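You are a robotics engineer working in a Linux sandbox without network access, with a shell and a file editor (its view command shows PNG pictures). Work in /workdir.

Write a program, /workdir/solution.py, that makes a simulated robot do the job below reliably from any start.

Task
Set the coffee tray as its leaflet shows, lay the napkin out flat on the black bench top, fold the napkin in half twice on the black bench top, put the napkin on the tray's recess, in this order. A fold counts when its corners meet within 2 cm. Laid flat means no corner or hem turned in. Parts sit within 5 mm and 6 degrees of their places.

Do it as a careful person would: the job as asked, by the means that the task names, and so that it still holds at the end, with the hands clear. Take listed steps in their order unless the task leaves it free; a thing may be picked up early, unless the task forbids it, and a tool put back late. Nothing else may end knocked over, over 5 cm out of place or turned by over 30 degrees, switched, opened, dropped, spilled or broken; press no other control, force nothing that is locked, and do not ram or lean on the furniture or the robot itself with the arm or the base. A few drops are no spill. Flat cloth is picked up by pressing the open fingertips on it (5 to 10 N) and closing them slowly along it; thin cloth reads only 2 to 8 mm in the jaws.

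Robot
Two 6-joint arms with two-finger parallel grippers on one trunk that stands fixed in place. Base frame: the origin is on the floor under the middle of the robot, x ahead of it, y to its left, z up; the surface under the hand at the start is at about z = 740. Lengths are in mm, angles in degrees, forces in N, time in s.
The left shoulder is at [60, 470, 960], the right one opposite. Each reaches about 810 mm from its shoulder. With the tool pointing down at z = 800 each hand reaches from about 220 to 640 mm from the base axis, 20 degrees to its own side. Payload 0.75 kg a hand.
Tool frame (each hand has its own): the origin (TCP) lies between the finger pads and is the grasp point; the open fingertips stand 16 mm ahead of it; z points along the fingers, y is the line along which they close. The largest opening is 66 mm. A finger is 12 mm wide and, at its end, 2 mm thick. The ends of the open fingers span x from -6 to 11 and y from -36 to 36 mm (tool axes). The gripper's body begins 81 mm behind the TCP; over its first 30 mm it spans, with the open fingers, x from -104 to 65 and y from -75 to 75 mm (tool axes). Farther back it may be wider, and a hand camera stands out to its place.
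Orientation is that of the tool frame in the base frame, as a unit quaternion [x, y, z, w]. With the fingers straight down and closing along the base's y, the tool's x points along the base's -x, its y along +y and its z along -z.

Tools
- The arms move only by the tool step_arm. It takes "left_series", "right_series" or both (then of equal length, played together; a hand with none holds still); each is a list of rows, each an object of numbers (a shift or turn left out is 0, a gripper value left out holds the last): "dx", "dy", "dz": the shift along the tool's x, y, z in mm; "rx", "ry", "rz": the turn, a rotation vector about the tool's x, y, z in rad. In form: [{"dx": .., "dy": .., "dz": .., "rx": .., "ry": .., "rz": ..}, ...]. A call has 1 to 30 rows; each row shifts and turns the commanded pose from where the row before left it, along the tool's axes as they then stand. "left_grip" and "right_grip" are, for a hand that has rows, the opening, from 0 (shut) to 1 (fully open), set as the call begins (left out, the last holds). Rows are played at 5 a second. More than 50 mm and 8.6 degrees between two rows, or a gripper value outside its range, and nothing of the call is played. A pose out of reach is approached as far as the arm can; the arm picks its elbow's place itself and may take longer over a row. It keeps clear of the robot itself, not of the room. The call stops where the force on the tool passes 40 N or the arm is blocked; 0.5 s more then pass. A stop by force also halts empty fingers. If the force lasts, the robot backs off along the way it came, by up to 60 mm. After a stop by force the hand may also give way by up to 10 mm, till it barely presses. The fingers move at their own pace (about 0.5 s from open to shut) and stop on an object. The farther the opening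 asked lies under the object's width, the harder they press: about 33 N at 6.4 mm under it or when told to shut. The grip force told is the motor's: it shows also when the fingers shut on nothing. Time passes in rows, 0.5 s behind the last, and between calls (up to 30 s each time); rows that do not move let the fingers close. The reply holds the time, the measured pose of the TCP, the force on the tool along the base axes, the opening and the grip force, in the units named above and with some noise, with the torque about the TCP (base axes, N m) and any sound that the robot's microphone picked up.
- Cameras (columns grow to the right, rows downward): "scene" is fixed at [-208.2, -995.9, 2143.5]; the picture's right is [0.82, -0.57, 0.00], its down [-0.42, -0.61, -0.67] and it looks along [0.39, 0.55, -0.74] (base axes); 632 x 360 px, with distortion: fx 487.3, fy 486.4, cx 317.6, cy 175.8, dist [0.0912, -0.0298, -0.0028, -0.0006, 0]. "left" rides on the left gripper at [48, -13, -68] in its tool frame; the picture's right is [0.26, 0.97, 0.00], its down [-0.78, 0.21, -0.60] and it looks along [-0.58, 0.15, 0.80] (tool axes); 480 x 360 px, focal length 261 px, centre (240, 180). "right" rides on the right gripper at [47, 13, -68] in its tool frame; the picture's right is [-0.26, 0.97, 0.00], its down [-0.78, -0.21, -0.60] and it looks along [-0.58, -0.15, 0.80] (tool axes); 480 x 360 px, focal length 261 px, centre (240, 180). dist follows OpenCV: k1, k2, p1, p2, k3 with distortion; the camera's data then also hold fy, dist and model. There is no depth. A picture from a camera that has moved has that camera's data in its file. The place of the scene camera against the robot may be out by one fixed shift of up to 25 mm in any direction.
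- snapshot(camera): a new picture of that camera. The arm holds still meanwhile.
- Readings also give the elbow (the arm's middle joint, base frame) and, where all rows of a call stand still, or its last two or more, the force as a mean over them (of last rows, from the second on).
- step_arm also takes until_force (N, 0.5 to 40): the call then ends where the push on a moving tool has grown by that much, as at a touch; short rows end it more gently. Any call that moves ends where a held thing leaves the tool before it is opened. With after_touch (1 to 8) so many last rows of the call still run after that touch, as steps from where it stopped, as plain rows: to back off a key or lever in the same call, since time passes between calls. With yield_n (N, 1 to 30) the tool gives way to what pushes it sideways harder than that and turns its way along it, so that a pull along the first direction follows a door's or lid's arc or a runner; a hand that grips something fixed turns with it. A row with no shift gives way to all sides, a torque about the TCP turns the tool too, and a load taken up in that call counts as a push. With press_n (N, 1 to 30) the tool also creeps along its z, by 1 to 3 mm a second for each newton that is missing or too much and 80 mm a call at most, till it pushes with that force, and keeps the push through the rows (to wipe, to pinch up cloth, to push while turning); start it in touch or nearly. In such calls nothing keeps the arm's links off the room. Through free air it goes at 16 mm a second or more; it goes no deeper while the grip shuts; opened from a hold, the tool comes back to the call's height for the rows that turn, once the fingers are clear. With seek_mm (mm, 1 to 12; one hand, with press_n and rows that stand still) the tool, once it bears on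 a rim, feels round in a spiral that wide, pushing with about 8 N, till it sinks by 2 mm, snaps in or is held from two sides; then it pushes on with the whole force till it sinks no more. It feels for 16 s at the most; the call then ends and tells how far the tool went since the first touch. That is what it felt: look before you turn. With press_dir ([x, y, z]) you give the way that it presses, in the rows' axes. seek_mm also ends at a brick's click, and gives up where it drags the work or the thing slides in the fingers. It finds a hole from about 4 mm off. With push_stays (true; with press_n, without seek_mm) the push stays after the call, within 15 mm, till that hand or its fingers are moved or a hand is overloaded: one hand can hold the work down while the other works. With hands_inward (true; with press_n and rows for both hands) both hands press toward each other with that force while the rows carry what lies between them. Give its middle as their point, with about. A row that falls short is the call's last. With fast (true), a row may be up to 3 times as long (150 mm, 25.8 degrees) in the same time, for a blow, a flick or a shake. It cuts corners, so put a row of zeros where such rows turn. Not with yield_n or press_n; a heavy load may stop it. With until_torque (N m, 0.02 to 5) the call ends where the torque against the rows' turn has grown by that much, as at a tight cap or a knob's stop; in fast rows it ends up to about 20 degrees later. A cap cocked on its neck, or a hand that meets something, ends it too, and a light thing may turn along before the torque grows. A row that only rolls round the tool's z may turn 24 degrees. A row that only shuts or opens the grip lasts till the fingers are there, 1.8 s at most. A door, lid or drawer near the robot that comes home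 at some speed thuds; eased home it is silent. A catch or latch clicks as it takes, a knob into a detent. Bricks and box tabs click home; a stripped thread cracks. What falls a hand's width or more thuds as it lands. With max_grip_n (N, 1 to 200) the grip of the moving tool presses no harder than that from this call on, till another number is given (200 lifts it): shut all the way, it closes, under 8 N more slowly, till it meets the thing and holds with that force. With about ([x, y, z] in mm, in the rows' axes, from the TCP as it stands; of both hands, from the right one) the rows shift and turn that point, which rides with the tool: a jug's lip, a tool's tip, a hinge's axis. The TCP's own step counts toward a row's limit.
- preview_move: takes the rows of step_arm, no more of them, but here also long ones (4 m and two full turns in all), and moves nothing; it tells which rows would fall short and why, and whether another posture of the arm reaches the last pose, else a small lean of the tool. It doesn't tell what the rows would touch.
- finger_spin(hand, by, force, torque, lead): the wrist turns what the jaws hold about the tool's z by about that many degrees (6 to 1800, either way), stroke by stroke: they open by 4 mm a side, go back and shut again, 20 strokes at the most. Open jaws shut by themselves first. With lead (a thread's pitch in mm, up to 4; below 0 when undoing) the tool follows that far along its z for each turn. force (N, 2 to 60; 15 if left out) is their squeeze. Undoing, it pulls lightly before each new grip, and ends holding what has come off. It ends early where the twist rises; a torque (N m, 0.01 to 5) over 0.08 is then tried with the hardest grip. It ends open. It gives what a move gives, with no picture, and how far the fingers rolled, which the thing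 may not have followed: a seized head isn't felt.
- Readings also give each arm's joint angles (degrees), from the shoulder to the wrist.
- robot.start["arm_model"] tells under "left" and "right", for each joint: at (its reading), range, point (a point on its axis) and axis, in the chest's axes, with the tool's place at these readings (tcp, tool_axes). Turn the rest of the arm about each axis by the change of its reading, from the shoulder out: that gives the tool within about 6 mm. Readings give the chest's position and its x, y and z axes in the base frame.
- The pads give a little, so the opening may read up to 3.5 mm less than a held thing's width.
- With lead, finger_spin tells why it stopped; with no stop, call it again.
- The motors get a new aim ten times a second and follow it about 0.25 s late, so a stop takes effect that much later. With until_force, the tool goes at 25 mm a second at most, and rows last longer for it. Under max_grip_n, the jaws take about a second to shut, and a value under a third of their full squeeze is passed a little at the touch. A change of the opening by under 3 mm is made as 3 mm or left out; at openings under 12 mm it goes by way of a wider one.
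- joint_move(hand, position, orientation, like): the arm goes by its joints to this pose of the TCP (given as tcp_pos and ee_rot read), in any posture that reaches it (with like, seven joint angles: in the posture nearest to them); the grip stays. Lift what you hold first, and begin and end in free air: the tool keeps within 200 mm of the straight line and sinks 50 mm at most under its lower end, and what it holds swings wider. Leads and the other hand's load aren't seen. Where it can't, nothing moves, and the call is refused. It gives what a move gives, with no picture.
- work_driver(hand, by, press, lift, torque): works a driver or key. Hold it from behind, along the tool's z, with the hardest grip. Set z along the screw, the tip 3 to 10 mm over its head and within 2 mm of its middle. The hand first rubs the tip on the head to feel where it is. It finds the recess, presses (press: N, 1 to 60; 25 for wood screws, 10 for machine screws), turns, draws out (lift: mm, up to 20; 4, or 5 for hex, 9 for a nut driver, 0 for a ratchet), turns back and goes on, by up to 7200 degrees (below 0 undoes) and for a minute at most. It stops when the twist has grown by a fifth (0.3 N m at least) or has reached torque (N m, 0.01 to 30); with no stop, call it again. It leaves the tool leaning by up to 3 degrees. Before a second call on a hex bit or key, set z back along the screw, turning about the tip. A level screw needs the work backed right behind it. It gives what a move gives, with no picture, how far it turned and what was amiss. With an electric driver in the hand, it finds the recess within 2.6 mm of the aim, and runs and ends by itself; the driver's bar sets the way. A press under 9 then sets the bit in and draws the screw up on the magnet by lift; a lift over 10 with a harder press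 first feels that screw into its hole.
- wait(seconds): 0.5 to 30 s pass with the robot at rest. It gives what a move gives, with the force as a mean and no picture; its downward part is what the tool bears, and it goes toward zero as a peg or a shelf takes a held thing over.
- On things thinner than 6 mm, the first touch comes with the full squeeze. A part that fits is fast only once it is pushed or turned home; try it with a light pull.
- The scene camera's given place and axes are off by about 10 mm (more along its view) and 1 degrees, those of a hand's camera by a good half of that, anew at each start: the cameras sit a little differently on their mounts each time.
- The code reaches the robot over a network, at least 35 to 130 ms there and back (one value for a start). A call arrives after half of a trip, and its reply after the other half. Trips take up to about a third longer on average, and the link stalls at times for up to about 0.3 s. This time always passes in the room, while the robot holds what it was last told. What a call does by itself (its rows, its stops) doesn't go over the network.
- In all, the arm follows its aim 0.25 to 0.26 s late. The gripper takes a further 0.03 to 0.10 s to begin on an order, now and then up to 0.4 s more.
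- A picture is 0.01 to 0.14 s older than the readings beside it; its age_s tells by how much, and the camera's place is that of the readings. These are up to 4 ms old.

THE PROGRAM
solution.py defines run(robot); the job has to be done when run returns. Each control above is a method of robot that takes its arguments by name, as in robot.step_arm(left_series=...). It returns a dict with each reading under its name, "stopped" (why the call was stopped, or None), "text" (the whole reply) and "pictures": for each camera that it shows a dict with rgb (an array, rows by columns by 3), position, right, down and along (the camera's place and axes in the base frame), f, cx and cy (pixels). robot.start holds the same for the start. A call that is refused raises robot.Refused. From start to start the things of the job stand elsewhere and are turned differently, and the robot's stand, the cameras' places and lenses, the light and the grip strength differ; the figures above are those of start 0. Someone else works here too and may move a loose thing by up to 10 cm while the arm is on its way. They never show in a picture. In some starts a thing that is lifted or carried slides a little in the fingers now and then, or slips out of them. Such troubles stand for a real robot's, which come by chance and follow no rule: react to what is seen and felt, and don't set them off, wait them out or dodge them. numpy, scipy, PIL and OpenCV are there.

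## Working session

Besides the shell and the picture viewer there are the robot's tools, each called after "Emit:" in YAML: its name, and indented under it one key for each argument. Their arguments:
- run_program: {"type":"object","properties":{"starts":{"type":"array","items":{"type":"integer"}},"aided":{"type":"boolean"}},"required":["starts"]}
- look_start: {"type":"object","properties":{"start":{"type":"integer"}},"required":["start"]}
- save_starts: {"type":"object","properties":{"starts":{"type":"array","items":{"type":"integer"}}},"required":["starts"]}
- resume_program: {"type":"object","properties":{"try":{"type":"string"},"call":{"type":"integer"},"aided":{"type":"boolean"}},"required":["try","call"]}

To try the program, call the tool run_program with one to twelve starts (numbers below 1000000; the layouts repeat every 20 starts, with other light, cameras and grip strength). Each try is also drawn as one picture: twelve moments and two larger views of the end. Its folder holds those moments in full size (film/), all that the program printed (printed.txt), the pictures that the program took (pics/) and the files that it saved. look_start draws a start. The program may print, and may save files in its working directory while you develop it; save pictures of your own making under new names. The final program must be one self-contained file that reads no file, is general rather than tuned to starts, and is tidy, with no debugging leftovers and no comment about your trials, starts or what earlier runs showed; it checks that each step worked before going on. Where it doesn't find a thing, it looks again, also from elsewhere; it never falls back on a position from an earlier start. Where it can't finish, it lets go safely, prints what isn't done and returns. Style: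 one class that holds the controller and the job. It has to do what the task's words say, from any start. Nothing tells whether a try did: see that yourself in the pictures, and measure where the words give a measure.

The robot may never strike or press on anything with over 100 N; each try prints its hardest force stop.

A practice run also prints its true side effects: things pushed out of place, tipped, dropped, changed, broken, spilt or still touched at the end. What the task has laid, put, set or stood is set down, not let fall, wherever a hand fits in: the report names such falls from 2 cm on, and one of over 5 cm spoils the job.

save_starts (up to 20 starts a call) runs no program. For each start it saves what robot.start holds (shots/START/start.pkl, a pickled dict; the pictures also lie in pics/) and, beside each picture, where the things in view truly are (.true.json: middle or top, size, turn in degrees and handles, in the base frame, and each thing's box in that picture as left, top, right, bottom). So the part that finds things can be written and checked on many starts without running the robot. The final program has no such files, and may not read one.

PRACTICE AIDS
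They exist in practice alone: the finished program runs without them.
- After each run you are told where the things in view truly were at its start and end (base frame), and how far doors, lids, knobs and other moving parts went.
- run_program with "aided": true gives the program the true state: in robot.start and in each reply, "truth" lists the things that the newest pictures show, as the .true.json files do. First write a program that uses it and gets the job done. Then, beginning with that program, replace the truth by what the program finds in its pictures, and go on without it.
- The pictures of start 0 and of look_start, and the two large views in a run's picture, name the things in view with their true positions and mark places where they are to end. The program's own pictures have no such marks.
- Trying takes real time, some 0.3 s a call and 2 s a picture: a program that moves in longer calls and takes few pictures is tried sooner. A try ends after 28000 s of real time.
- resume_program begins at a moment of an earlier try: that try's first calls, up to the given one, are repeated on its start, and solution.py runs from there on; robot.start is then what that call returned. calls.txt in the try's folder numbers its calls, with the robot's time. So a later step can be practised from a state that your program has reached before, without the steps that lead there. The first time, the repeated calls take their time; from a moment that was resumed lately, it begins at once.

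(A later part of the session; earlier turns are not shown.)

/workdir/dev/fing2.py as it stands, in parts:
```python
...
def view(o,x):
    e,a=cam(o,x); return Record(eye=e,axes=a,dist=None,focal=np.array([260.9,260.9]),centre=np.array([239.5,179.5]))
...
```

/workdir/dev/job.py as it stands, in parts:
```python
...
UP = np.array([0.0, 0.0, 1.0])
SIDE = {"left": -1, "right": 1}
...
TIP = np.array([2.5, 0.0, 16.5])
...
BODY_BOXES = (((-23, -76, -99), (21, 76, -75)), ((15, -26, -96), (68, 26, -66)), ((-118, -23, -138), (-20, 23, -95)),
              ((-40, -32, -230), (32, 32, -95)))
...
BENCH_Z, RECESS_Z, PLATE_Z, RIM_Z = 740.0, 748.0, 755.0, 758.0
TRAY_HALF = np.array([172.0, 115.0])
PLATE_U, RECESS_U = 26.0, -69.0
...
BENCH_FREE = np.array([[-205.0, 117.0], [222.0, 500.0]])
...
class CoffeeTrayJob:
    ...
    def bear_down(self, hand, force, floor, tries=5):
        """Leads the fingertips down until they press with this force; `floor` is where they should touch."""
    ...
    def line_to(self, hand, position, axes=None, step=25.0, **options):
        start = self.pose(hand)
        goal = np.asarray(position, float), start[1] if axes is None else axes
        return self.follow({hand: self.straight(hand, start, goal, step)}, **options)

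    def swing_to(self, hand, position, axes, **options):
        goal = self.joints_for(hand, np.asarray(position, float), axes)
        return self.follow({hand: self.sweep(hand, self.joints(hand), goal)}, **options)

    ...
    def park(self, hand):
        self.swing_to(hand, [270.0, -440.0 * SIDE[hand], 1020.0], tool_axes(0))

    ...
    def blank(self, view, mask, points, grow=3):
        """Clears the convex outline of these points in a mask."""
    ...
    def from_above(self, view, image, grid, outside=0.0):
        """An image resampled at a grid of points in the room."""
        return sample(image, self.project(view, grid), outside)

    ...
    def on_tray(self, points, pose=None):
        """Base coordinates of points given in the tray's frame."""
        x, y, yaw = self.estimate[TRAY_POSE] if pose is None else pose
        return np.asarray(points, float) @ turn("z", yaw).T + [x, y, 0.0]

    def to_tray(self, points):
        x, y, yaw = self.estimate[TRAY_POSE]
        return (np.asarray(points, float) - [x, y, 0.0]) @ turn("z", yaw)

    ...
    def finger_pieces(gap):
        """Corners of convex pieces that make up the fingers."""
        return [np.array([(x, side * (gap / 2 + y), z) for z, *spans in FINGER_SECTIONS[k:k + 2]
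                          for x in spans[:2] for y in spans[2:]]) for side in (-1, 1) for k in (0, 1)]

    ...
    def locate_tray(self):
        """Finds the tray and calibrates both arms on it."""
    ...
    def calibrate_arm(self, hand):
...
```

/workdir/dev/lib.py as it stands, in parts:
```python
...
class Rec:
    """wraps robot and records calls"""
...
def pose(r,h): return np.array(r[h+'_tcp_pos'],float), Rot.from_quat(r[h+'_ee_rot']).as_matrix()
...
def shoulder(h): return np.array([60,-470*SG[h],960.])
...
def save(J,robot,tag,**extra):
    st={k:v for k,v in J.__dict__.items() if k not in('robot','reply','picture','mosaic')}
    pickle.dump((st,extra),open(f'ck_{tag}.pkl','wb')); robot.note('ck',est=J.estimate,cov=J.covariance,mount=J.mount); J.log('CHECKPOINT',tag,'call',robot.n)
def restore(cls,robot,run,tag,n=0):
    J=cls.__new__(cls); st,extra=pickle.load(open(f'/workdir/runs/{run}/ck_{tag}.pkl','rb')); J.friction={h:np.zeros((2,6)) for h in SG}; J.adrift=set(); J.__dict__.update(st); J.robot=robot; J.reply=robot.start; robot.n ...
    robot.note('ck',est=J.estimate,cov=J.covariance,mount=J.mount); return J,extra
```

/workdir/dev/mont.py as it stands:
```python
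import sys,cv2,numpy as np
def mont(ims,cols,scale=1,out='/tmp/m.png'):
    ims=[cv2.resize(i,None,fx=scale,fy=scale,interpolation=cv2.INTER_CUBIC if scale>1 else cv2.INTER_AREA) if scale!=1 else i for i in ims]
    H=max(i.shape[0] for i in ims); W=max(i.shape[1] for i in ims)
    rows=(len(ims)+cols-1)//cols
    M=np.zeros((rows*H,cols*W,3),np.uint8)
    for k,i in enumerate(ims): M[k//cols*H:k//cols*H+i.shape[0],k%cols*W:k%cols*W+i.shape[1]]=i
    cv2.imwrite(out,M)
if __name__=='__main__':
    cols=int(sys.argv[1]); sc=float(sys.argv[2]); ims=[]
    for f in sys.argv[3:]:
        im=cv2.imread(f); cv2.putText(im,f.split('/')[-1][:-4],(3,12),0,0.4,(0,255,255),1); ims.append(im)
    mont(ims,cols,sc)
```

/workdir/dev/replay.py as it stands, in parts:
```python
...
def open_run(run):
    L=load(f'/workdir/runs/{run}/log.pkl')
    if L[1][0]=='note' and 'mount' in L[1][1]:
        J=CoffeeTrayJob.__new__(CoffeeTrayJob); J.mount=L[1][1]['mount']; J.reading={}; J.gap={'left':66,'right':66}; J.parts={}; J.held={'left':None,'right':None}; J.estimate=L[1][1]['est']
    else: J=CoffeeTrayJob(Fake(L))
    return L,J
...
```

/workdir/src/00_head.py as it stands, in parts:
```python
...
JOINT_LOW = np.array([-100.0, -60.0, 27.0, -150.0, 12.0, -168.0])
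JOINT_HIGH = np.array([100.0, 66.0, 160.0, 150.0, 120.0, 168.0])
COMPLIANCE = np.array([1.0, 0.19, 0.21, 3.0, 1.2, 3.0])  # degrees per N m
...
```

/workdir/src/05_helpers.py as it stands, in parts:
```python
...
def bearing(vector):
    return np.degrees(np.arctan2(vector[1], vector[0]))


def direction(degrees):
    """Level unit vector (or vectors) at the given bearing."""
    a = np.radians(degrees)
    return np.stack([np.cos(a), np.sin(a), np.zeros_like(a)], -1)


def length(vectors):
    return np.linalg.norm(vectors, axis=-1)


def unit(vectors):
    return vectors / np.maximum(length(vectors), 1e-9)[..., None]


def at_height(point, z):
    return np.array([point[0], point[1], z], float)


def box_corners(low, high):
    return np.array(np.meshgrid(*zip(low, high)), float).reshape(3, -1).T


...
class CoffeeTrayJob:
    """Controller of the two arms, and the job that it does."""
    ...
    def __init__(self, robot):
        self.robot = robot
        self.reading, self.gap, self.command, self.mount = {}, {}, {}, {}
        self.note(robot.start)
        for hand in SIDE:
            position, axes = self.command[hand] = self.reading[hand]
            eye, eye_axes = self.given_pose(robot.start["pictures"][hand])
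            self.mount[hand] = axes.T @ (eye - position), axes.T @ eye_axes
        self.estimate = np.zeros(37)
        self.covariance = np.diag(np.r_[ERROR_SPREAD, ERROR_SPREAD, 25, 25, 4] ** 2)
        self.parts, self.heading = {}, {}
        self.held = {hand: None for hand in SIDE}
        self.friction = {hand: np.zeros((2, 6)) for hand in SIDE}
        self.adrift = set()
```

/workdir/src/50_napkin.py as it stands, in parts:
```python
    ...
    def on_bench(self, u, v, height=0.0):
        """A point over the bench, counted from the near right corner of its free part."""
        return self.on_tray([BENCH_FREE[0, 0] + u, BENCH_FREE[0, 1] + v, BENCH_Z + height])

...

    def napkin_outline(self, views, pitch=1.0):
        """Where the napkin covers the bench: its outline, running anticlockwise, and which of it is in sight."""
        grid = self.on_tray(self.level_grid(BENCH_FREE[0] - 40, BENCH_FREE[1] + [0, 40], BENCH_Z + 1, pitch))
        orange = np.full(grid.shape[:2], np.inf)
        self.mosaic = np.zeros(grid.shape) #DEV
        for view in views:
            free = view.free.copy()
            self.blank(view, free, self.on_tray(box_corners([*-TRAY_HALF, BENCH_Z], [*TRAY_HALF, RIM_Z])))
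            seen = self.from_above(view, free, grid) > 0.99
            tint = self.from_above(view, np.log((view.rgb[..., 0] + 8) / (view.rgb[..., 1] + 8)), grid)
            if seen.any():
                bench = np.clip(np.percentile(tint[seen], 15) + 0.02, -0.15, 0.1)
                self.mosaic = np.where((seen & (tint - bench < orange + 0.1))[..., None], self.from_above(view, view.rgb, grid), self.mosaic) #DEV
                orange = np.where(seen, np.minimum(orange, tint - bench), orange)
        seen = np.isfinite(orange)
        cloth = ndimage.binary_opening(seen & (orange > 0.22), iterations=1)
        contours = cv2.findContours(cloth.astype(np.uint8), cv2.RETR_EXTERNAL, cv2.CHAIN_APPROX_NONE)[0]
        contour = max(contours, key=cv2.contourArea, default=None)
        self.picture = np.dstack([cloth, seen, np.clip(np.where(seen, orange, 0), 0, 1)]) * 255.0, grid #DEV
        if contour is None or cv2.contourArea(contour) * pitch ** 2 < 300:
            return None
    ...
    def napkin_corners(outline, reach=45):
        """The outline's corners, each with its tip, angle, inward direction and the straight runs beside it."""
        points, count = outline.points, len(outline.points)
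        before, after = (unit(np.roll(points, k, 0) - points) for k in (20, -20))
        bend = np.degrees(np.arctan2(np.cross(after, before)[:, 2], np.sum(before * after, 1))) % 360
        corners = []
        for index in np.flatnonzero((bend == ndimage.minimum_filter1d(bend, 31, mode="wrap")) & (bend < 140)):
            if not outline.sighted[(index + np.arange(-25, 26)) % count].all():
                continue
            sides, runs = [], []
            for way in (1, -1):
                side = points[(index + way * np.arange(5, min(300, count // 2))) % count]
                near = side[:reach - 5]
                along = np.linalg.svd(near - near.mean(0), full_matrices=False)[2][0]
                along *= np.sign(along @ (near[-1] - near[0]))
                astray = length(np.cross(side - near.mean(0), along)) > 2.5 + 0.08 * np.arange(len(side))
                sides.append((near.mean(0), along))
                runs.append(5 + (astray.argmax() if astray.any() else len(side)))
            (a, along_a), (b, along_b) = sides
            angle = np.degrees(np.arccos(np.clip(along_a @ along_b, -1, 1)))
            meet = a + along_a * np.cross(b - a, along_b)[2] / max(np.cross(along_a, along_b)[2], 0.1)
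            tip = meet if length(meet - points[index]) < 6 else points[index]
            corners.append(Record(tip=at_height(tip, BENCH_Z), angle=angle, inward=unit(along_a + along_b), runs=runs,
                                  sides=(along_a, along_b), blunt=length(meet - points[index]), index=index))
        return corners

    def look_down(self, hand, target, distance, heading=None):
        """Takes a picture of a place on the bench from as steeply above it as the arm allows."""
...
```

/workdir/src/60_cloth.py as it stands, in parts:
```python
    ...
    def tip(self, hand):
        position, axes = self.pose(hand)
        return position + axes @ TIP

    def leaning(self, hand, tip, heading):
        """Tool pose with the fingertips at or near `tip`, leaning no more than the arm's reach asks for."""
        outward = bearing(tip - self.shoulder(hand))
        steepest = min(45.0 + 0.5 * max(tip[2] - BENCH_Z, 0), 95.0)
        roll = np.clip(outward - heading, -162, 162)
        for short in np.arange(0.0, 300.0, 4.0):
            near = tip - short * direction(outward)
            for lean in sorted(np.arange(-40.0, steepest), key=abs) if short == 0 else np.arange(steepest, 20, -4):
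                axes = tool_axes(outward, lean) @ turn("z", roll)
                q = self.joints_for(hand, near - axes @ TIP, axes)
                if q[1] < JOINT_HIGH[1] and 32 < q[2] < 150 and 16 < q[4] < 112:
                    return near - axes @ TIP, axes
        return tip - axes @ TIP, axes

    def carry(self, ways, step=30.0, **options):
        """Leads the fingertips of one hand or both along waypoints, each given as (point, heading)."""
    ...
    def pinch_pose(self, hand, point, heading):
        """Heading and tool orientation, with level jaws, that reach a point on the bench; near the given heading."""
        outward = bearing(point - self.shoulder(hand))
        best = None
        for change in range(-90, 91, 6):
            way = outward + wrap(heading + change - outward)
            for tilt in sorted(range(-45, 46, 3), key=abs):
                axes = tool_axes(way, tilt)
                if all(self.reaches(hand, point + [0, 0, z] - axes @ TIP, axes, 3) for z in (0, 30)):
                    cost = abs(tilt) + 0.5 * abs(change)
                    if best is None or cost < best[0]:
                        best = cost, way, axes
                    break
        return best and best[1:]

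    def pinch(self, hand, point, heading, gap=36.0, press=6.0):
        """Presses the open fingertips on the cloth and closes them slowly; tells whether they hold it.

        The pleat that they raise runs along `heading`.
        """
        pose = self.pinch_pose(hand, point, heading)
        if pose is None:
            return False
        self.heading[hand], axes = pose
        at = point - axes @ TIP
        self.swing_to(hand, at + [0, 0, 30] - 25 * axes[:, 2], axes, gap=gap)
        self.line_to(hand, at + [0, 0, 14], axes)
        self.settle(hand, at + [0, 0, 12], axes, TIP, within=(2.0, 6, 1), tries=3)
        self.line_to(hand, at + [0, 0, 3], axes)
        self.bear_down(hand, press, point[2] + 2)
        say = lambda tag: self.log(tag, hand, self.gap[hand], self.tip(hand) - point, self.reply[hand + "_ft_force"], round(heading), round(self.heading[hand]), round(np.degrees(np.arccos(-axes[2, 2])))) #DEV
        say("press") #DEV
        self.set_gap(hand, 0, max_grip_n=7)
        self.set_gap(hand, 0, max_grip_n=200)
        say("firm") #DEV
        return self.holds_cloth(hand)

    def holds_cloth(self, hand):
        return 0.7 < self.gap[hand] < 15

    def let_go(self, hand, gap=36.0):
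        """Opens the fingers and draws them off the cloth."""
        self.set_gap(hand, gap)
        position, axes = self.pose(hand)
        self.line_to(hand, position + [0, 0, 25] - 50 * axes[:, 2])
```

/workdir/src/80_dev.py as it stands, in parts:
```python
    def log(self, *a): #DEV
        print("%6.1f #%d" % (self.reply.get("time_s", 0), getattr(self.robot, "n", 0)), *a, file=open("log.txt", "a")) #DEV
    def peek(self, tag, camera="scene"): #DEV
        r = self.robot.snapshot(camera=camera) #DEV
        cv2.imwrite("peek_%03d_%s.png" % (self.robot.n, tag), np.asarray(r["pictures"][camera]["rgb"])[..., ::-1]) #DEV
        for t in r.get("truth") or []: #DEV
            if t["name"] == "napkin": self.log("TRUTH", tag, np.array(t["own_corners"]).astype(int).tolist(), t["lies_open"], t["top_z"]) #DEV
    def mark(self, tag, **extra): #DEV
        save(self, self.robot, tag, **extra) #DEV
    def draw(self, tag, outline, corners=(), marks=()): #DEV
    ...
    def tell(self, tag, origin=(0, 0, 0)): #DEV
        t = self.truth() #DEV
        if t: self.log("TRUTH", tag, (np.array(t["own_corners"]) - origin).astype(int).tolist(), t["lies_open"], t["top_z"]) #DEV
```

View /tmp/m.png

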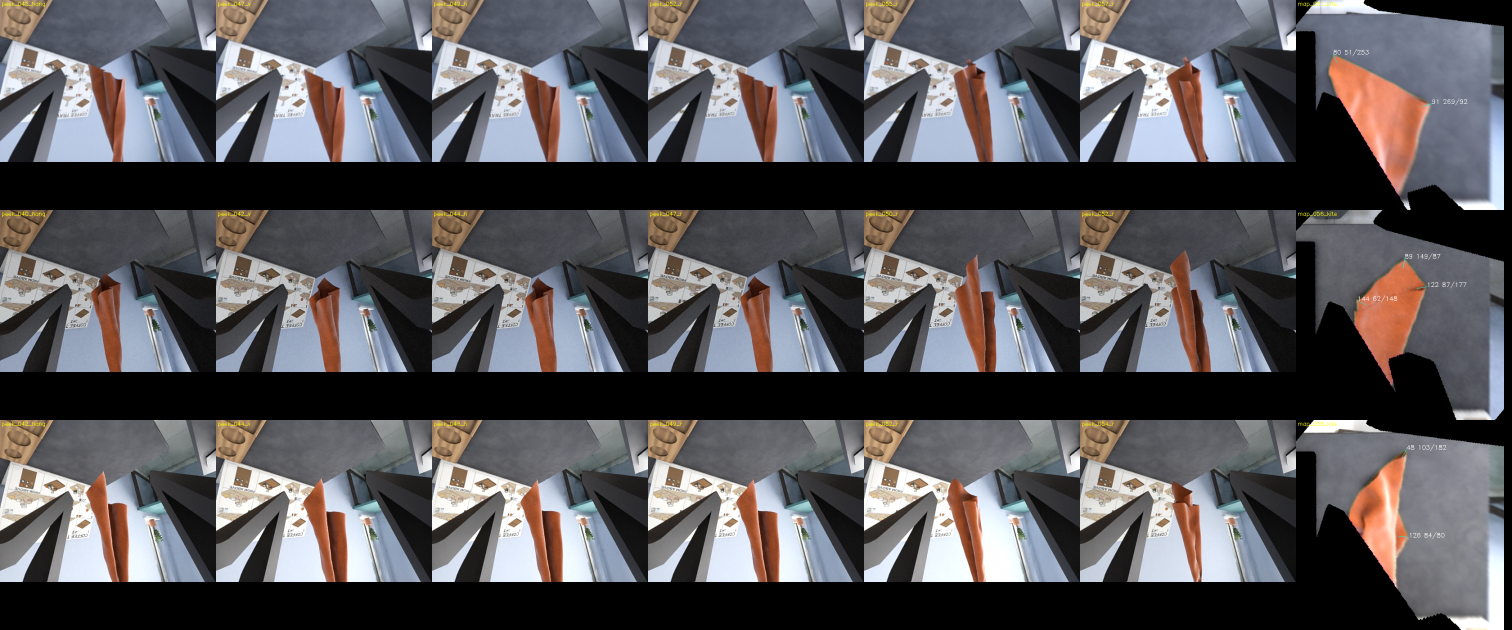

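```bash
cd /workdir; cat > src/40_room.py <<'E'

    # ---------------------------------------------------------------- keeping clear

    @staticmethod
    def skin(corners, pitch):
        """Points on the faces of a six-sided piece, given by its corners in the order of `box_corners`."""
        cube = corners.reshape(2, 2, 2, 3)
        counts = [int(length(np.diff(cube, axis=k)).max() / pitch) + 2 for k in range(3)]
        shares = np.stack(np.meshgrid(*[np.linspace(0, 1, n) for n in counts], indexing="ij"), -1).reshape(-1, 3)
        shares = shares[np.any((shares == 0) | (shares == 1), 1)]
        a, b, c = (np.stack([1 - share, share], 1) for share in shares.T)
        return np.einsum("ni,nj,nk,ijkl->nl", a, b, c, cube)

    def gripper_skin(self, gap):
        """Points on the gripper's surface in the tool frame: those of the fingers, and those of the body."""
        key = round(gap)
        if key not in self.skins:
            self.skins[key] = (np.vstack([self.skin(piece, 7.0) for piece in self.finger_pieces(key)]),
                               np.vstack([self.skin(box_corners(*box), 14.0) for box in BODY_BOXES]))
        return self.skins[key]

    def clearance(self, position, axes, gap, spared=(), over_tray=False):
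        """Room between the gripper and the tray, the leaflet, the bench and all parts but the spared ones."""
        fingers, body = (position + points @ axes.T for points in self.gripper_skin(gap))
        points = np.vstack([body, fingers])
        local = self.to_tray(points)
        rim = np.where(local[:, 0] > PLATE_U + 3, PLATE_Z, RIM_Z)
        tray = np.maximum((np.abs(local[:, :2]) - TRAY_HALF).max(1), local[:, 2] - rim)
        leaflet = np.maximum(0.89 * (BENCH_FREE[1, 0] - 4 - local[:, 0]) + 0.45 * (local[:, 2] - BENCH_Z), 90 - local[:, 1])
        room = min(tray[:len(body) if over_tray else None].min(), leaflet.min(), body[:, 2].min() - BENCH_Z)
        for name, part in self.parts.items():
            if name not in spared:
                room = min(room, self.distance_to(part, points).min())
        return room

    def distance_to(self, part, points):
        return np.maximum(length(points[:, :2] - part.centre[:2]) - part.radius, points[:, 2] - part.top)

    def part_hull(self, part, view):
        ring = part.centre + part.radius * direction(np.arange(0, 360, 30))
        return np.vstack([ring, ring + (part.top - part.centre[2]) * UP])
E
python3 - <<'E'
p='/workdir/src/05_helpers.py'; s=open(p).read()
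s=s.replace("self.parts, self.heading = {}, {}","self.parts, self.heading, self.skins = {}, {}, {}")
s=s.replace("np.meshgrid(*zip(low, high))",'np.meshgrid(*zip(low, high), indexing="ij")')
open(p,'w').write(s)
p='/workdir/dev/lib.py'; s=open(p).read()
s=s.replace("'picture','mosaic')","'picture','mosaic','skins')").replace("J.adrift=set();","J.adrift=set(); J.skins={};")
open(p,'w').write(s)
p='/workdir/src/50_napkin.py'; s=open(p).read()
s=s.replace('''BENCH_FREE[0] - 40, BENCH_FREE[1] + [0, 40]''','''BENCH_FREE[0] - [40, reach_over], BENCH_FREE[1] + [0, 40]''').replace("def napkin_outline(self, views, pitch=1.0):","def napkin_outline(self, views, reach_over=90.0, pitch=1.0):")
s=s.replace('''            free = view.free.copy()
            self.blank(view, free, self.on_tray(box_corners([*-TRAY_HALF, BENCH_Z], [*TRAY_HALF, RIM_Z])))
            seen = self.from_above(view, free, grid) > 0.99
''','''            beside = np.ones_like(view.free)
            self.blank(view, beside, self.on_tray(box_corners([*-TRAY_HALF, BENCH_Z], [*TRAY_HALF, RIM_Z])))
            seen, beside = (self.from_above(view, mask, grid) > 0.99 for mask in (view.free, beside))
''').replace('''            if seen.any():
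                bench = np.clip(np.percentile(tint[seen], 15) + 0.02, -0.15, 0.1)
''','''            if (seen & beside).any():
                bench = np.clip(np.percentile(tint[seen & beside], 15) + 0.02, -0.15, 0.1) + 0.28 * ~beside
''')
s=s.replace("> 2.5 + 0.08 * np.arange(len(side))","> 4.0 + 0.07 * np.arange(len(side))").replace("runs.append(5 + (astray.argmax() if astray.any() else len(side)))","runs.append(5 + int(astray.argmax() if astray.any() else len(side)))")
open(p,'w').write(s)
p='/workdir/src/60_cloth.py'; s=open(p).read()
s=s.replace('''                    if best is None or cost < best[0]:
                        best = cost, way, axes
''','''                    if (best is None or cost < best[0]) and self.clearance(point - axes @ TIP, axes, 46) > 5:
                        best = cost, way, axes
''').replace('''        self.swing_to(hand, at + [0, 0, 30] - 25 * axes[:, 2], axes, gap=gap)
''','''        self.swing_to(hand, at + [0, 0, 50] - 35 * axes[:, 2], axes, gap=gap)
''').replace('''        position, axes = self.pose(hand)
        self.line_to(hand, position + [0, 0, 25] - 50 * axes[:, 2])''','''        position, axes = self.pose(hand)
        self.line_to(hand, position + [0, 0, 50] - 30 * axes[:, 2])''')
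open(p,'w').write(s)
E
cat > src/65_spread.py <<'E'

    # ---------------------------------------------------------------- spreading the napkin

    def survey_napkin(self):
        """The napkin's outline, seen from high above by the left hand."""
        views = [self.look_down("left", self.on_bench(215, 190), 470, heading) for heading in (-50, 25)]
        return self.napkin_outline(views)

    @staticmethod
    def corner_flaw(corner):
        """How unlike a true corner of the napkin a corner of its outline is."""
        return abs(corner.angle - 88) + 3 * corner.blunt + 0.5 * max(0, 60 - min(corner.runs))

    def corners_seen(self, hand, place, distance=260):
        """Looks at a place and gives the corners of the napkin's outline in that picture."""
        target = place - 0.1 * distance * unit(at_height(place - self.shoulder(hand), 0))
        outline = self.napkin_outline([self.look_down(hand, target, distance)])
        corners = self.napkin_corners(outline) if outline else []
        self.draw("near", outline, corners, [place]) #DEV
        return corners

    @staticmethod
    def hold_point(corner, beside=0.0, deeper=0.0):
        """Where both fingers land on the cloth at a corner, or that far beside it along its longer hem."""
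        depth = np.clip(23 / np.tan(np.radians(corner.angle / 2)), 24, 42) + deeper
        return corner.tip + depth * corner.inward + beside * corner.sides[int(corner.runs[1] > corner.runs[0] - 20)]

    def take_corner(self, hand, place, within=30.0, beside=0.0):
        """Looks for the napkin's corner at a place and pinches it."""
        for attempt in range(3):
            corners = [c for c in self.corners_seen(hand, place, 260 + 50 * attempt) if length(c.tip - place) < within]
            if corners:
                corner = min(corners, key=lambda c: length(c.tip - place))
                place, point = corner.tip, self.hold_point(corner, beside, 4.0 * attempt)
                if self.pinch(hand, point, bearing(corner.inward), 36 + 4 * attempt, 6 + attempt):
                    return True
                self.let_go(hand)
        return False

    def trail_out(self):
        """Lays the napkin, hanging from the left hand, so that the right one can take its lowest corner."""
        far = length((self.on_bench(0, 0) - self.shoulder("right"))[:2])
        wanted = self.on_bench(40, np.clip(690 - far, 50, 90))
        foot, end = self.on_bench(45, 115), self.on_bench(340, 280, 12)
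        for _ in range(4):
            along = unit(at_height(end - foot, 0))
            way = bearing(along) - 180
            stroke = [foot - 80 * along + 385 * UP, foot + 15 * along + 330 * UP, foot + 345 * along + 12 * UP]
            start = self.tip("left")
            rise = [(start + 60 * UP, self.heading["left"]), (at_height(0.5 * (start + stroke[0]), stroke[0][2]), way)]
            self.carry({"left": rise + [(point, way) for point in stroke]})
            self.tell("kite") #DEV
            if not self.holds_cloth("left"):
                return None
            corners = self.corners_seen("right", foot + 30 * along, 360)
            corner = max(corners, key=lambda c: length(c.tip - self.tip("left")) - 0.3 * c.angle, default=None)
            if corner is None or length(corner.tip - self.tip("left")) < 240:
                foot = foot + 40 * direction(60.0)
                continue
            if self.pinch_pose("right", self.hold_point(corner), bearing(corner.inward)):
                return corner
            self.park("right")
            foot = foot + wanted - corner.tip
        return None

    def stretch(self, middle, way, spacing):
        """Draws the hands apart until the cloth between them is taut; gives their distance then."""
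        for spacing in np.arange(spacing, 400.0, 20.0):
            self.carry({hand: [(middle - side * spacing / 2 * direction(way), way + 90 * side - 90)]
                        for hand, side in SIDE.items()})
            apart = length(self.tip("left") - self.tip("right"))
            self.log("stretch", spacing, round(apart), self.gap) #DEV
            if apart < spacing - 12:
                break
        return apart - 8

    def lay_doubled(self):
        """Lays the napkin, stretched between the hands, so that the corner next to the right hand's shows."""
        left, right = self.tip("left"), self.tip("right")
        self.carry({hand: [(self.tip(hand) + 80 * UP, self.heading[hand])] for hand in SIDE})
        spacing = self.stretch(self.on_bench(130, 190, 280), 75.0, length(left - right) - 10)
        places = ((self.on_bench(-25, 55, 262), 88.0), (self.on_bench(35, 50, 205), 80.0), (self.on_bench(165, 42, 14), 55.0))
        self.carry({"right": [(point, way) for point, way in places],
                    "left": [(point + spacing * direction(way), way - 180) for point, way in places]})
        self.tell("half") #DEV

    def spread_once(self, corner):
        """Works from any hold to two neighbouring corners, and lays the napkin down by these."""
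        if not self.take_corner("left", corner.tip, beside=60):
            return
        corner = self.trail_out()
        if corner is None or not self.take_corner("right", corner.tip):
            return
        self.lay_doubled()
        self.let_go("left")
        if not self.holds_cloth("right"):
            return
        outline, held = self.survey_napkin(), at_height(self.tip("right"), BENCH_Z)
        corners = self.napkin_corners(outline) if outline else []
        self.draw("half", outline, corners); self.mark("half") #DEV
        corners = [c for c in corners if abs(length(c.tip - held) - 265) < 50 and self.corner_flaw(c) < 50]
        if corners and self.take_corner("left", max(corners, key=lambda c: bearing(c.tip - held)).tip):
            self.mark("two") #DEV
            self.lay_flat()

    def lay_flat(self, spacing=240.0):
        """Lays the napkin, held by two neighbouring corners, toward the robot."""
        left, right = self.tip("left"), self.tip("right")
        line, across = unit(at_height(left - right, 0)), direction(90.0)
        stroke = [self.on_bench(u, 175, z) for u, z in ((355, 292), (290, 255), (25, 4))]
        middle = at_height(0.5 * (left + right), stroke[0][2] + 30)
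        ways = {}
        for hand, side in SIDE.items():
            ways[hand] = [(middle - side * spacing / 2 * line, self.heading[hand])]
            ways[hand] += [(point - side * spacing / 2 * across, 45.0 * side) for point in stroke]
        self.carry({hand: way[:2] for hand, way in ways.items()})
        self.tell("hang"); self.log(self.tip("left"), self.tip("right")); self.peek("hang") #DEV
        self.carry({hand: way[2:] for hand, way in ways.items()})
        self.log("laid", self.gap, self.tip("left"), self.tip("right")) #DEV
        self.mark("laid") #DEV
        for hand in SIDE:
            self.bear_down(hand, 3.0, BENCH_Z + 2)
            self.let_go(hand)
E
cat > exp/flat0.py <<'E'
def run(robot):
    robot=Rec(robot); J=CoffeeTrayJob(robot)
    J.locate_tray()
    for h in SIDE: J.calibrate_arm(h); J.park(h)
    J.mark('cal')
    o=J.survey_napkin(); K=J.napkin_corners(o); J.draw('start',o,K); J.tell('start')
    J.spread_once(max([k for k in K if k.angle<118],key=lambda k:k.tip[1]))
    for h in SIDE:
        if J.gap[h]<20: J.let_go(h)
    J.park('right')
    o=J.survey_napkin(); K=J.napkin_corners(o); J.draw('end',o,K); J.tell('end'); J.mark('flat')
E
python3 dev/build.py exp/flat0.py
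cat > /tmp/a.py <<'E'
import sys,time; sys.path.insert(0,'/workdir/dev')
from replay import *
import os; os.chdir('/tmp')
L,J=open_run('017_start2'); J.robot=Record(n=0); J.reply={}; J.skins={}
print([len(a) for a in J.gripper_skin(46)])
for ty in (-172,-72,28):
  J.estimate[:]=0; J.estimate[34:36]=460,ty; t=time.time()
  for v in (35,50,70,90,120,160,200):
    print(ty,v,[ (lambda r:r and (round(r[0]),round(np.degrees(np.arccos(-r[1][2,2])))))(J.pinch_pose('right',J.on_bench(u,v),35)) for u in (20,50,90,140,200)])
  print(time.time()-t)
E
python3 /tmp/a.py
```

```text
[936, 676]
-172 35 [(23, 0), (47, 0), (47, 0), (47, 0), (65, 6)]
-172 50 [(35, 0), (35, 0), (35, 0), (35, 0), (35, 9)]
-172 70 [(35, 0), (35, 0), (35, 0), (35, 3), (35, 15)]
-172 90 [(35, 0), (35, 0), (35, 3), (35, 9), (35, 21)]
-172 120 [(35, 0), (35, 3), (35, 9), (35, 18), (35, 30)]
-172 160 [(35, 12), (35, 18), (35, 21), (35, 30), (41, 45)]
-172 200 [(65, 21), (41, 30), (41, 36), (47, 45), None]
1.251652717590332
-72 35 [(59, 3), (65, 9), (65, 12), (83, 21), None]
-72 50 [(35, 9), (35, 12), (35, 18), (47, 24), None]
-72 70 [(47, 15), (35, 21), (35, 27), (35, 36), None]
-72 90 [(65, 18), (35, 30), (35, 36), (59, 36), None]
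-72 120 [(71, 30), (47, 36), (47, 45), None, None]
-72 160 [None, None, None, None, None]
-72 200 [None, None, None, None, None]
2.4068820476531982
28 35 [None, None, None, None, None]
28 50 [None, None, None, None, None]
28 70 [None, None, None, None, None]
28 90 [None, None, None, None, None]
28 120 [None, None, None, None, None]
28 160 [None, None, None, None, None]
28 200 [None, None, None, None, None]
2.798804521560669
```

```bash
cd /workdir; sed -i 's/JOINT_HIGH = np.array(\[100.0, 66.0,/JOINT_HIGH = np.array([100.0, 70.5,/' src/00_head.py; sed -i 's/if q\[1\] < JOINT_HIGH\[1\] and/if q[1] < JOINT_HIGH[1] - 3 and/' src/60_cloth.py; python3 dev/build.py exp/flat0.py; python3 /tmp/a.py | tail -8; cat > dev/show.sh <<'E'
#!/bin/bash
# show.sh RUN PATTERN COLS SCALE : logs and maps of all starts of a run
for d in /workdir/runs/$1_start*; do echo == $(basename $d); grep -v -E "calibrate|${5:-press }" $d/log.txt | cut -c1-150 | sed 's/  */ /g; s/, /,/g'; done
python3 /workdir/dev/mont.py $3 $4 $(for d in /workdir/runs/$1_start*; do ls $d/*.png | grep -E "$2"; done)
E
chmod +x dev/show.sh
```

```text
28 35 [(95, 33), None, None, None, None]
28 50 [(77, 33), None, None, None, None]
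28 70 [(77, 42), None, None, None, None]
28 90 [None, None, None, None, None]
28 120 [None, None, None, None, None]
28 160 [None, None, None, None, None]
28 200 [None, None, None, None, None]
2.7106435298919678
```

Emit:
run_program:
  starts: [0,2,4,7]
  aided: true

```text
start 0: the program ran to its end; ended at 180 s after 95 calls; force stops 0; side effects: none; picture: runs/024_start0/film.png
truly, at the start (base frame, mm): small water glass middle [610.0, -238.0, 776.0], turned -57.0 degrees; brass candle dish middle [503.0, -238.0, 746.0], turned -80.0 degrees; mini pumpkin middle [724.0, -266.0, 763.0], turned -94.0 degrees; red sugar pot middle [415.0, -242.0, 759.0], turned -90.0 degrees; little cream jug middle [333.0, -235.0, 766.0], turned -163.0 degrees; little saucer middle [381.0, -321.0, 748.0], turned -96.0 degrees; green coffee cup middle [298.0, -318.0, 765.0], turned -84.0 degrees; wooden sugar lid middle [482.0, -319.0, 753.0], turned -84.0 degrees; night light candle middle [590.0, -313.0, 751.0], turned -112.0 degrees; napkin middle [500.0, 206.0, 757.0], its own corners [[496.0, 313.0, 742.0], [491.0, 222.0, 740.0], [450.0, 119.0, 741.0], [461.0, 116.0, 743.0]], 21% lying open; black bench top top [545.0, 33.0, 740.0], turned 90.0 degrees; tray's recess top [391.0, -72.0, 748.0], turned -90.0 degrees; oak coffee tray middle [460.0, -72.0, 749.0], turned -90.0 degrees; raffia spool middle [395.0, -435.0, 754.0], turned -90.0 degrees; pin frog middle [315.0, -435.0, 750.0], turned -90.0 degrees; stem tape middle [475.0, -435.0, 749.0], turned -90.0 degrees
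truly, at the end (base frame, mm): small water glass middle [610.0, -238.0, 776.0], turned -57.0 degrees; mini pumpkin middle [724.0, -266.0, 763.0], turned -94.0 degrees; red sugar pot middle [415.0, -242.0, 759.0], turned -90.0 degrees; little cream jug middle [333.0, -235.0, 766.0], turned -163.0 degrees; little saucer middle [381.0, -321.0, 748.0], turned -96.0 degrees; green coffee cup middle [298.0, -318.0, 765.0], turned -84.0 degrees; wooden sugar lid middle [482.0, -319.0, 753.0], turned -84.0 degrees; night light candle middle [590.0, -313.0, 751.0], turned -112.0 degrees; napkin middle [395.0, 230.0, 744.0], its own corners [[507.0, 376.0, 757.0], [522.0, 96.0, 753.0], [255.0, 84.0, 747.0], [284.0, 363.0, 742.0]], 83% lying open; black bench top top [545.0, 33.0, 740.0], turned 90.0 degrees; tray's recess top [391.0, -72.0, 748.0], turned -90.0 degrees; pin frog middle [315.0, -435.0, 750.0], turned -90.0 degrees; raffia spool middle [395.0, -435.0, 754.0], turned -90.0 degrees; brown box right front ear middle [317.0, -592.0, 741.0], turned to -0.0 degrees (shut 90.0, open 0.0); brown box inner wall middle [430.0, -532.0, 741.0], turned to -0.0 degrees (shut 90.0, open 0.0); stem tape middle [475.0, -435.0, 749.0], turned -90.0 degrees
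truly, parts that move: brown box right front ear turns from 90 (shut) to 0 (open) degrees: -0 at the start, -0 to -0 on the way, -0 at the end; brown box inner wall turns from 90 (shut) to 0 (open) degrees: -0 at the start, -0 to -0 on the way, -0 at the end; brown box wall top turns from 90 (shut) to 0 (open) degrees: -0 at the start, -0 to -0 on the way, -0 at the end

start 2: the program ran to its end; ended at 193 s after 120 calls; force stops 0; side effects: none; picture: runs/024_start2/film.png
truly, at the start (base frame, mm): small water glass middle [723.0, -265.0, 776.0], turned 140.0 degrees; brass candle dish middle [681.0, -425.0, 746.0], turned 75.0 degrees; mini pumpkin middle [696.0, -350.0, 763.0], turned 99.0 degrees; red sugar pot middle [354.0, -461.0, 759.0], turned -77.0 degrees; little cream jug middle [536.0, -343.0, 766.0], turned 96.0 degrees; little saucer middle [430.0, -359.0, 748.0], turned 71.0 degrees; green coffee cup middle [300.0, -361.0, 765.0], turned -79.0 degrees; wooden sugar lid middle [494.0, -455.0, 753.0], turned -147.0 degrees; night light candle middle [602.0, -407.0, 751.0], turned 108.0 degrees; napkin middle [416.0, 140.0, 760.0], its own corners [[466.0, 237.0, 741.0], [413.0, 145.0, 741.0], [336.0, 71.0, 741.0], [308.0, 143.0, 741.0]], 22% lying open; black bench top top [545.0, -67.0, 740.0], turned 90.0 degrees; tray's recess top [391.0, -172.0, 748.0], turned -90.0 degrees; oak coffee tray middle [460.0, -172.0, 749.0], turned -90.0 degrees; pin frog middle [315.0, -535.0, 750.0], turned -90.0 degrees; raffia spool middle [395.0, -535.0, 754.0], turned -90.0 degrees; stem tape middle [475.0, -535.0, 749.0], turned -90.0 degrees
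truly, at the end (base frame, mm): small water glass middle [723.0, -265.0, 776.0], turned 140.0 degrees; brass candle dish middle [681.0, -425.0, 746.0], turned 75.0 degrees; mini pumpkin middle [696.0, -350.0, 763.0], turned 99.0 degrees; red sugar pot middle [354.0, -461.0, 759.0], turned -77.0 degrees; little cream jug middle [536.0, -343.0, 766.0], turned 96.0 degrees; little saucer middle [430.0, -359.0, 748.0], turned 71.0 degrees; green coffee cup middle [300.0, -361.0, 765.0], turned -79.0 degrees; wooden sugar lid middle [494.0, -455.0, 753.0], turned -147.0 degrees; night light candle middle [602.0, -407.0, 751.0], turned 108.0 degrees; napkin middle [390.0, 140.0, 745.0], its own corners [[526.0, 293.0, 741.0], [253.0, 259.0, 744.0], [257.0, -7.0, 758.0], [494.0, 24.0, 741.0]], 75% lying open; black bench top top [545.0, -67.0, 740.0], turned 90.0 degrees; tray's recess top [391.0, -172.0, 748.0], turned -90.0 degrees; pin frog middle [315.0, -535.0, 750.0], turned -90.0 degrees; raffia spool middle [395.0, -535.0, 754.0], turned -90.0 degrees; stem tape middle [475.0, -535.0, 749.0], turned -90.0 degrees; oak coffee tray middle [460.0, -172.0, 749.0], turned -90.0 degrees
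truly, parts that move: brown box inner wall turns from 90 (shut) to 0 (open) degrees: -0 at the start, -0 to -0 on the way, -0 at the end

start 4: the program ran to its end; ended at 139 s after 69 calls; force stops 1, the hardest at 49 N; side effects: none; picture: runs/024_start4/film.png
truly, at the start (base frame, mm): small water glass middle [683.0, -231.0, 776.0], turned 0.0 degrees; brass candle dish middle [420.0, -241.0, 746.0], turned -72.0 degrees; mini pumpkin middle [682.0, -311.0, 763.0], turned -70.0 degrees; red sugar pot middle [596.0, -243.0, 759.0], turned 176.0 degrees; little cream jug middle [295.0, -237.0, 766.0], turned -77.0 degrees; little saucer middle [389.0, -357.0, 748.0], turned -179.0 degrees; green coffee cup middle [300.0, -314.0, 765.0], turned -94.0 degrees; wooden sugar lid middle [507.0, -251.0, 753.0], turned -83.0 degrees; night light candle middle [527.0, -328.0, 751.0], turned -95.0 degrees; napkin middle [486.0, 178.0, 761.0], its own corners [[517.0, 292.0, 745.0], [486.0, 199.0, 741.0], [412.0, 49.0, 741.0], [525.0, 215.0, 771.0]], 26% lying open; black bench top top [545.0, 33.0, 740.0], turned 90.0 degrees; tray's recess top [391.0, -72.0, 748.0], turned -90.0 degrees; oak coffee tray middle [460.0, -72.0, 749.0], turned -90.0 degrees; raffia spool middle [395.0, -435.0, 754.0], turned -90.0 degrees; pin frog middle [315.0, -435.0, 750.0], turned -90.0 degrees; stem tape middle [475.0, -435.0, 749.0], turned -90.0 degrees
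truly, at the end (base frame, mm): small water glass middle [683.0, -231.0, 776.0], turned 0.0 degrees; brass candle dish middle [420.0, -241.0, 746.0], turned -72.0 degrees; mini pumpkin middle [682.0, -311.0, 763.0], turned -70.0 degrees; little cream jug middle [295.0, -237.0, 766.0], turned -77.0 degrees; little saucer middle [389.0, -357.0, 748.0], turned -179.0 degrees; green coffee cup middle [300.0, -314.0, 765.0], turned -94.0 degrees; wooden sugar lid middle [507.0, -251.0, 753.0], turned -83.0 degrees; night light candle middle [527.0, -328.0, 751.0], turned -95.0 degrees; napkin middle [596.0, 328.0, 757.0], its own corners [[625.0, 356.0, 741.0], [634.0, 307.0, 741.0], [439.0, 298.0, 741.0], [666.0, 329.0, 778.0]], 25% lying open; black bench top top [545.0, 33.0, 740.0], turned 90.0 degrees; tray's recess top [391.0, -72.0, 748.0], turned -90.0 degrees; pin frog middle [315.0, -435.0, 750.0], turned -90.0 degrees; raffia spool middle [395.0, -435.0, 754.0], turned -90.0 degrees; brown box right front ear middle [317.0, -592.0, 741.0], turned to -0.0 degrees (shut 90.0, open 0.0); brown box inner wall middle [430.0, -532.0, 741.0], turned to -0.0 degrees (shut 90.0, open 0.0); stem tape middle [475.0, -435.0, 749.0], turned -90.0 degrees
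truly, parts that move: brown box right front ear turns from 90 (shut) to 0 (open) degrees: -0 at the start, -0 to -0 on the way, -0 at the end; brown box inner wall turns from 90 (shut) to 0 (open) degrees: -0 at the start, -0 to -0 on the way, -0 at the end

start 7: the program ran to its end; ended at 95 s after 66 calls; force stops 0; side effects: none; picture: runs/024_start7/film.png
truly, at the start (base frame, mm): small water glass middle [581.0, -346.0, 776.0], turned -99.0 degrees; brass candle dish middle [508.0, -340.0, 746.0], turned -91.0 degrees; mini pumpkin middle [552.0, -435.0, 763.0], turned -37.0 degrees; red sugar pot middle [428.0, -341.0, 759.0], turned -105.0 degrees; little cream jug middle [346.0, -338.0, 766.0], turned 2.0 degrees; little saucer middle [395.0, -426.0, 748.0], turned -90.0 degrees; green coffee cup middle [302.0, -416.0, 765.0], turned -82.0 degrees; wooden sugar lid middle [465.0, -420.0, 753.0], turned -90.0 degrees; night light candle middle [730.0, -271.0, 751.0], turned -150.0 degrees; napkin middle [502.0, 84.0, 755.0], its own corners [[531.0, 180.0, 741.0], [486.0, 103.0, 740.0], [418.0, 3.0, 741.0], [510.0, 64.0, 776.0]], 23% lying open; black bench top top [545.0, -67.0, 740.0], turned 90.0 degrees; tray's recess top [391.0, -172.0, 748.0], turned -90.0 degrees; stem tape middle [475.0, -535.0, 749.0], turned -90.0 degrees; raffia spool middle [395.0, -535.0, 754.0], turned -90.0 degrees; votive middle [555.0, -530.0, 753.0], turned -90.0 degrees; oak coffee tray middle [460.0, -172.0, 749.0], turned -90.0 degrees
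truly, at the end (base frame, mm): small water glass middle [581.0, -346.0, 776.0], turned -99.0 degrees; brass candle dish middle [508.0, -340.0, 746.0], turned -91.0 degrees; mini pumpkin middle [552.0, -435.0, 763.0], turned -37.0 degrees; red sugar pot middle [428.0, -341.0, 759.0], turned -105.0 degrees; little cream jug middle [346.0, -338.0, 766.0], turned 2.0 degrees; little saucer middle [395.0, -426.0, 748.0], turned -90.0 degrees; green coffee cup middle [302.0, -416.0, 765.0], turned -82.0 degrees; wooden sugar lid middle [465.0, -420.0, 753.0], turned -90.0 degrees; night light candle middle [730.0, -271.0, 751.0], turned -150.0 degrees; napkin middle [503.0, 85.0, 755.0], its own corners [[530.0, 188.0, 741.0], [486.0, 104.0, 741.0], [418.0, 3.0, 741.0], [512.0, 51.0, 766.0]], 23% lying open; black bench top top [545.0, -67.0, 740.0], turned 90.0 degrees; tray's recess top [391.0, -172.0, 748.0], turned -90.0 degrees; pin frog middle [315.0, -535.0, 750.0], turned -90.0 degrees; raffia spool middle [395.0, -535.0, 754.0], turned -90.0 degrees; stem tape middle [475.0, -535.0, 749.0], turned -90.0 degrees; brown box inner wall middle [430.0, -632.0, 741.0], turned to -0.0 degrees (shut 90.0, open 0.0)
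truly, parts that move: brown box inner wall turns from 90 (shut) to 0 (open) degrees: -0 at the start, -0 to -0 on the way, -0 at the end
```

```bash
cd /workdir; dev/show.sh 024 'map_' 8 0.42
```

```text
== 024_start0
 56.9 #30 CHECKPOINT cal call 30
 62.1 #34 TRUTH start [[496,313,742],[491,222,740],[450,119,741],[461,116,743]] 0.21 803.0
 75.3 #42 firm left 2.0 [ 2.66 -1.74 4.65] [-3.9,2.3,4.5] -103 -103 0
 84.9 #44 TRUTH kite [[552,236,741],[514,203,741],[345,234,741],[461,230,741]] 0.3 785.0
 102.9 #49 TRUTH kite [[449,179,743],[446,125,741],[274,162,743],[403,125,745]] 0.3 778.0
 117.1 #59 firm right 2.0 [4.43 0.53 6.38] [0.1,-1.6,11.2] 33 57 30
 120.9 #61 stretch 231.4459168660838 234 {'left': 1.7,'right': 2.0}
 122.0 #62 stretch 251.4459168660838 252 {'left': 1.7,'right': 2.0}
 122.8 #63 stretch 271.4459168660838 267 {'left': 1.7,'right': 2.0}
 123.7 #64 stretch 291.4459168660838 283 {'left': 1.7,'right': 2.0}
 124.6 #65 stretch 311.4459168660838 293 {'left': 1.7,'right': 2.0}
 129.8 #66 TRUTH half [[533,436,748],[415,288,741],[408,68,759],[369,303,741]] 0.47 772.0
 138.2 #72 CHECKPOINT half call 72
 150.6 #80 firm left 2.0 [-0.22 -0.52 1.28] [1.5,-1.2,9.6] -6 -6 0
 150.6 #80 CHECKPOINT two call 80
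 155.9 #81 TRUTH hang [[599,381,808],[609,112,791],[592,95,1000],[614,343,1009]] 0.11 1043.0
 155.9 #81 [ 613.13 328.52 1028.15] [ 606.24 96.13 1026.56]
 155.9 #82 TRUTH hang [[604,382,807],[608,111,791],[592,95,1000],[614,343,1009]] 0.11 1043.0
 160.6 #83 laid {'left': 2.0,'right': 2.0} [284.38 334.1 744.82] [285.29 99.94 748.06]
 160.6 #83 CHECKPOINT laid call 83
 180.2 #95 TRUTH end [[507,376,757],[522,96,753],[255,84,747],[284,363,742]] 0.83 769.0
 180.2 #95 CHECKPOINT flat call 95
== 024_start2
 48.8 #28 CHECKPOINT cal call 28
 54.0 #32 TRUTH start [[466,237,741],[413,145,741],[336,71,741],[308,143,741]] 0.22 808.0
 66.6 #40 firm left 0.0 [ 3.68 -2.85 4.47] [-1.5,2.3,10.4] -110 -110 0
 83.4 #50 firm left 2.2 [ 2.31 -0.45 4.92] [-0.6,0.3,8.1] -128 -128 0
 92.5 #52 TRUTH kite [[645,180,741],[436,80,741],[357,97,745],[482,127,741]] 0.33 790.0
 107.6 #62 firm right 1.9 [-0.08 3.51 5.57] [-0.1,0.8,6.8] 25 25 27
 111.4 #64 stretch 241.45655245918024 240 {'left': 2.0,'right': 1.9}
 112.2 #65 stretch 261.4565524591802 260 {'left': 2.0,'right': 1.9}
 112.9 #66 stretch 281.4565524591802 280 {'left': 2.0,'right': 1.9}
 113.7 #67 stretch 301.45655245918016 301 {'left': 2.0,'right': 1.9}
 114.5 #68 stretch 321.4565524591801 319 {'left': 2.0,'right': 1.9}
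 115.3 #69 stretch 341.4565524591801 336 {'left': 2.0,'right': 1.9}
 116.0 #70 stretch 361.4565524591801 349 {'left': 2.0,'right': 1.9}
 121.4 #71 TRUTH half [[592,338,741],[355,199,741],[405,-29,772],[457,223,742]] 0.5 772.0
 129.8 #77 CHECKPOINT half call 77
 141.6 #85 firm left 0.0 [ 1.78 -0.1 2.2 ] [-1.7,2.1,12.8] -22 -22 0
 155.1 #96 firm left 0.0 [1.24 1.59 2.23] [-0.9,1.9,11.9] -25 -25 0
 168.8 #106 firm left 2.4 [2.03 1.46 1.91] [-3.0,2.9,15.6] -25 -25 0
 168.8 #106 CHECKPOINT two call 106
 173.4 #107 TRUTH hang [[614,269,798],[588,243,1042],[586,-18,1026],[638,30,863]] 0.16 1048.0
 173.4 #107 [ 612.07 229.56 1034.46] [ 608.74 -5.3 1032.58]
 173.4 #108 TRUTH hang [[619,271,799],[588,243,1042],[587,-18,1026],[639,31,863]] 0.17 1048.0
 177.3 #109 laid {'left': 2.4,'right': 1.9} [283.76 235.25 744.96] [281.6 1.28 749.94]
 177.3 #109 CHECKPOINT laid call 109
 193.0 #120 TRUTH end [[526,293,741],[253,259,744],[257,-7,758],[494,24,741]] 0.75 765.0
 193.0 #120 CHECKPOINT flat call 120
== 024_start4
 61.5 #33 CHECKPOINT cal call 33
 66.5 #37 TRUTH start [[517,292,745],[486,199,741],[412,49,741],[525,215,771]] 0.26 796.0
 79.8 #45 firm left 3.8 [ 1.65 -0.23 6.02] [-4.4,2.9,7.4] -120 -120 0
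 89.1 #47 TRUTH kite [[627,428,748],[589,275,741],[396,226,744],[606,330,748]] 0.31 788.0
 102.5 #51 TRUTH kite [[630,380,741],[617,284,741],[426,228,743],[635,344,748]] 0.28 787.0
 113.3 #55 TRUTH kite [[625,350,741],[629,302,741],[438,261,741],[662,338,756]] 0.25 788.0
 124.3 #59 STOPPED stopped in row 14 (left hand): the force on the tool passed its limit at 49 N (the readings are from after the stop); the commanded
 124.3 #59 TRUTH kite [[629,357,740],[640,314,741],[442,297,741],[669,346,769]] 0.24 793.0
 139.3 #69 TRUTH end [[625,356,741],[634,307,741],[439,298,741],[666,329,778]] 0.25 794.0
 139.3 #69 CHECKPOINT flat call 69
== 024_start7
 35.8 #21 CHECKPOINT cal call 21
 40.8 #25 TRUTH start [[531,180,741],[486,103,740],[418,3,741],[510,64,776]] 0.23 789.0
 56.6 #37 firm left 0.0 [-10.06 -3.91 -4.28] [-13.1,4.8,10.2] -45 -45 3
 72.0 #49 firm left 0.0 [-2.83 0.67 -4.23] [4.5,-3.4,12.8] -50 -50 3
 86.1 #59 firm left 0.0 [-7.13 -7.86 -2.72] [8.3,-7.7,9.4] -44 -44 3
 94.7 #66 TRUTH end [[530,188,741],[486,104,741],[418,3,741],[512,51,766]] 0.23 787.0
 94.7 #66 CHECKPOINT flat call 66
```

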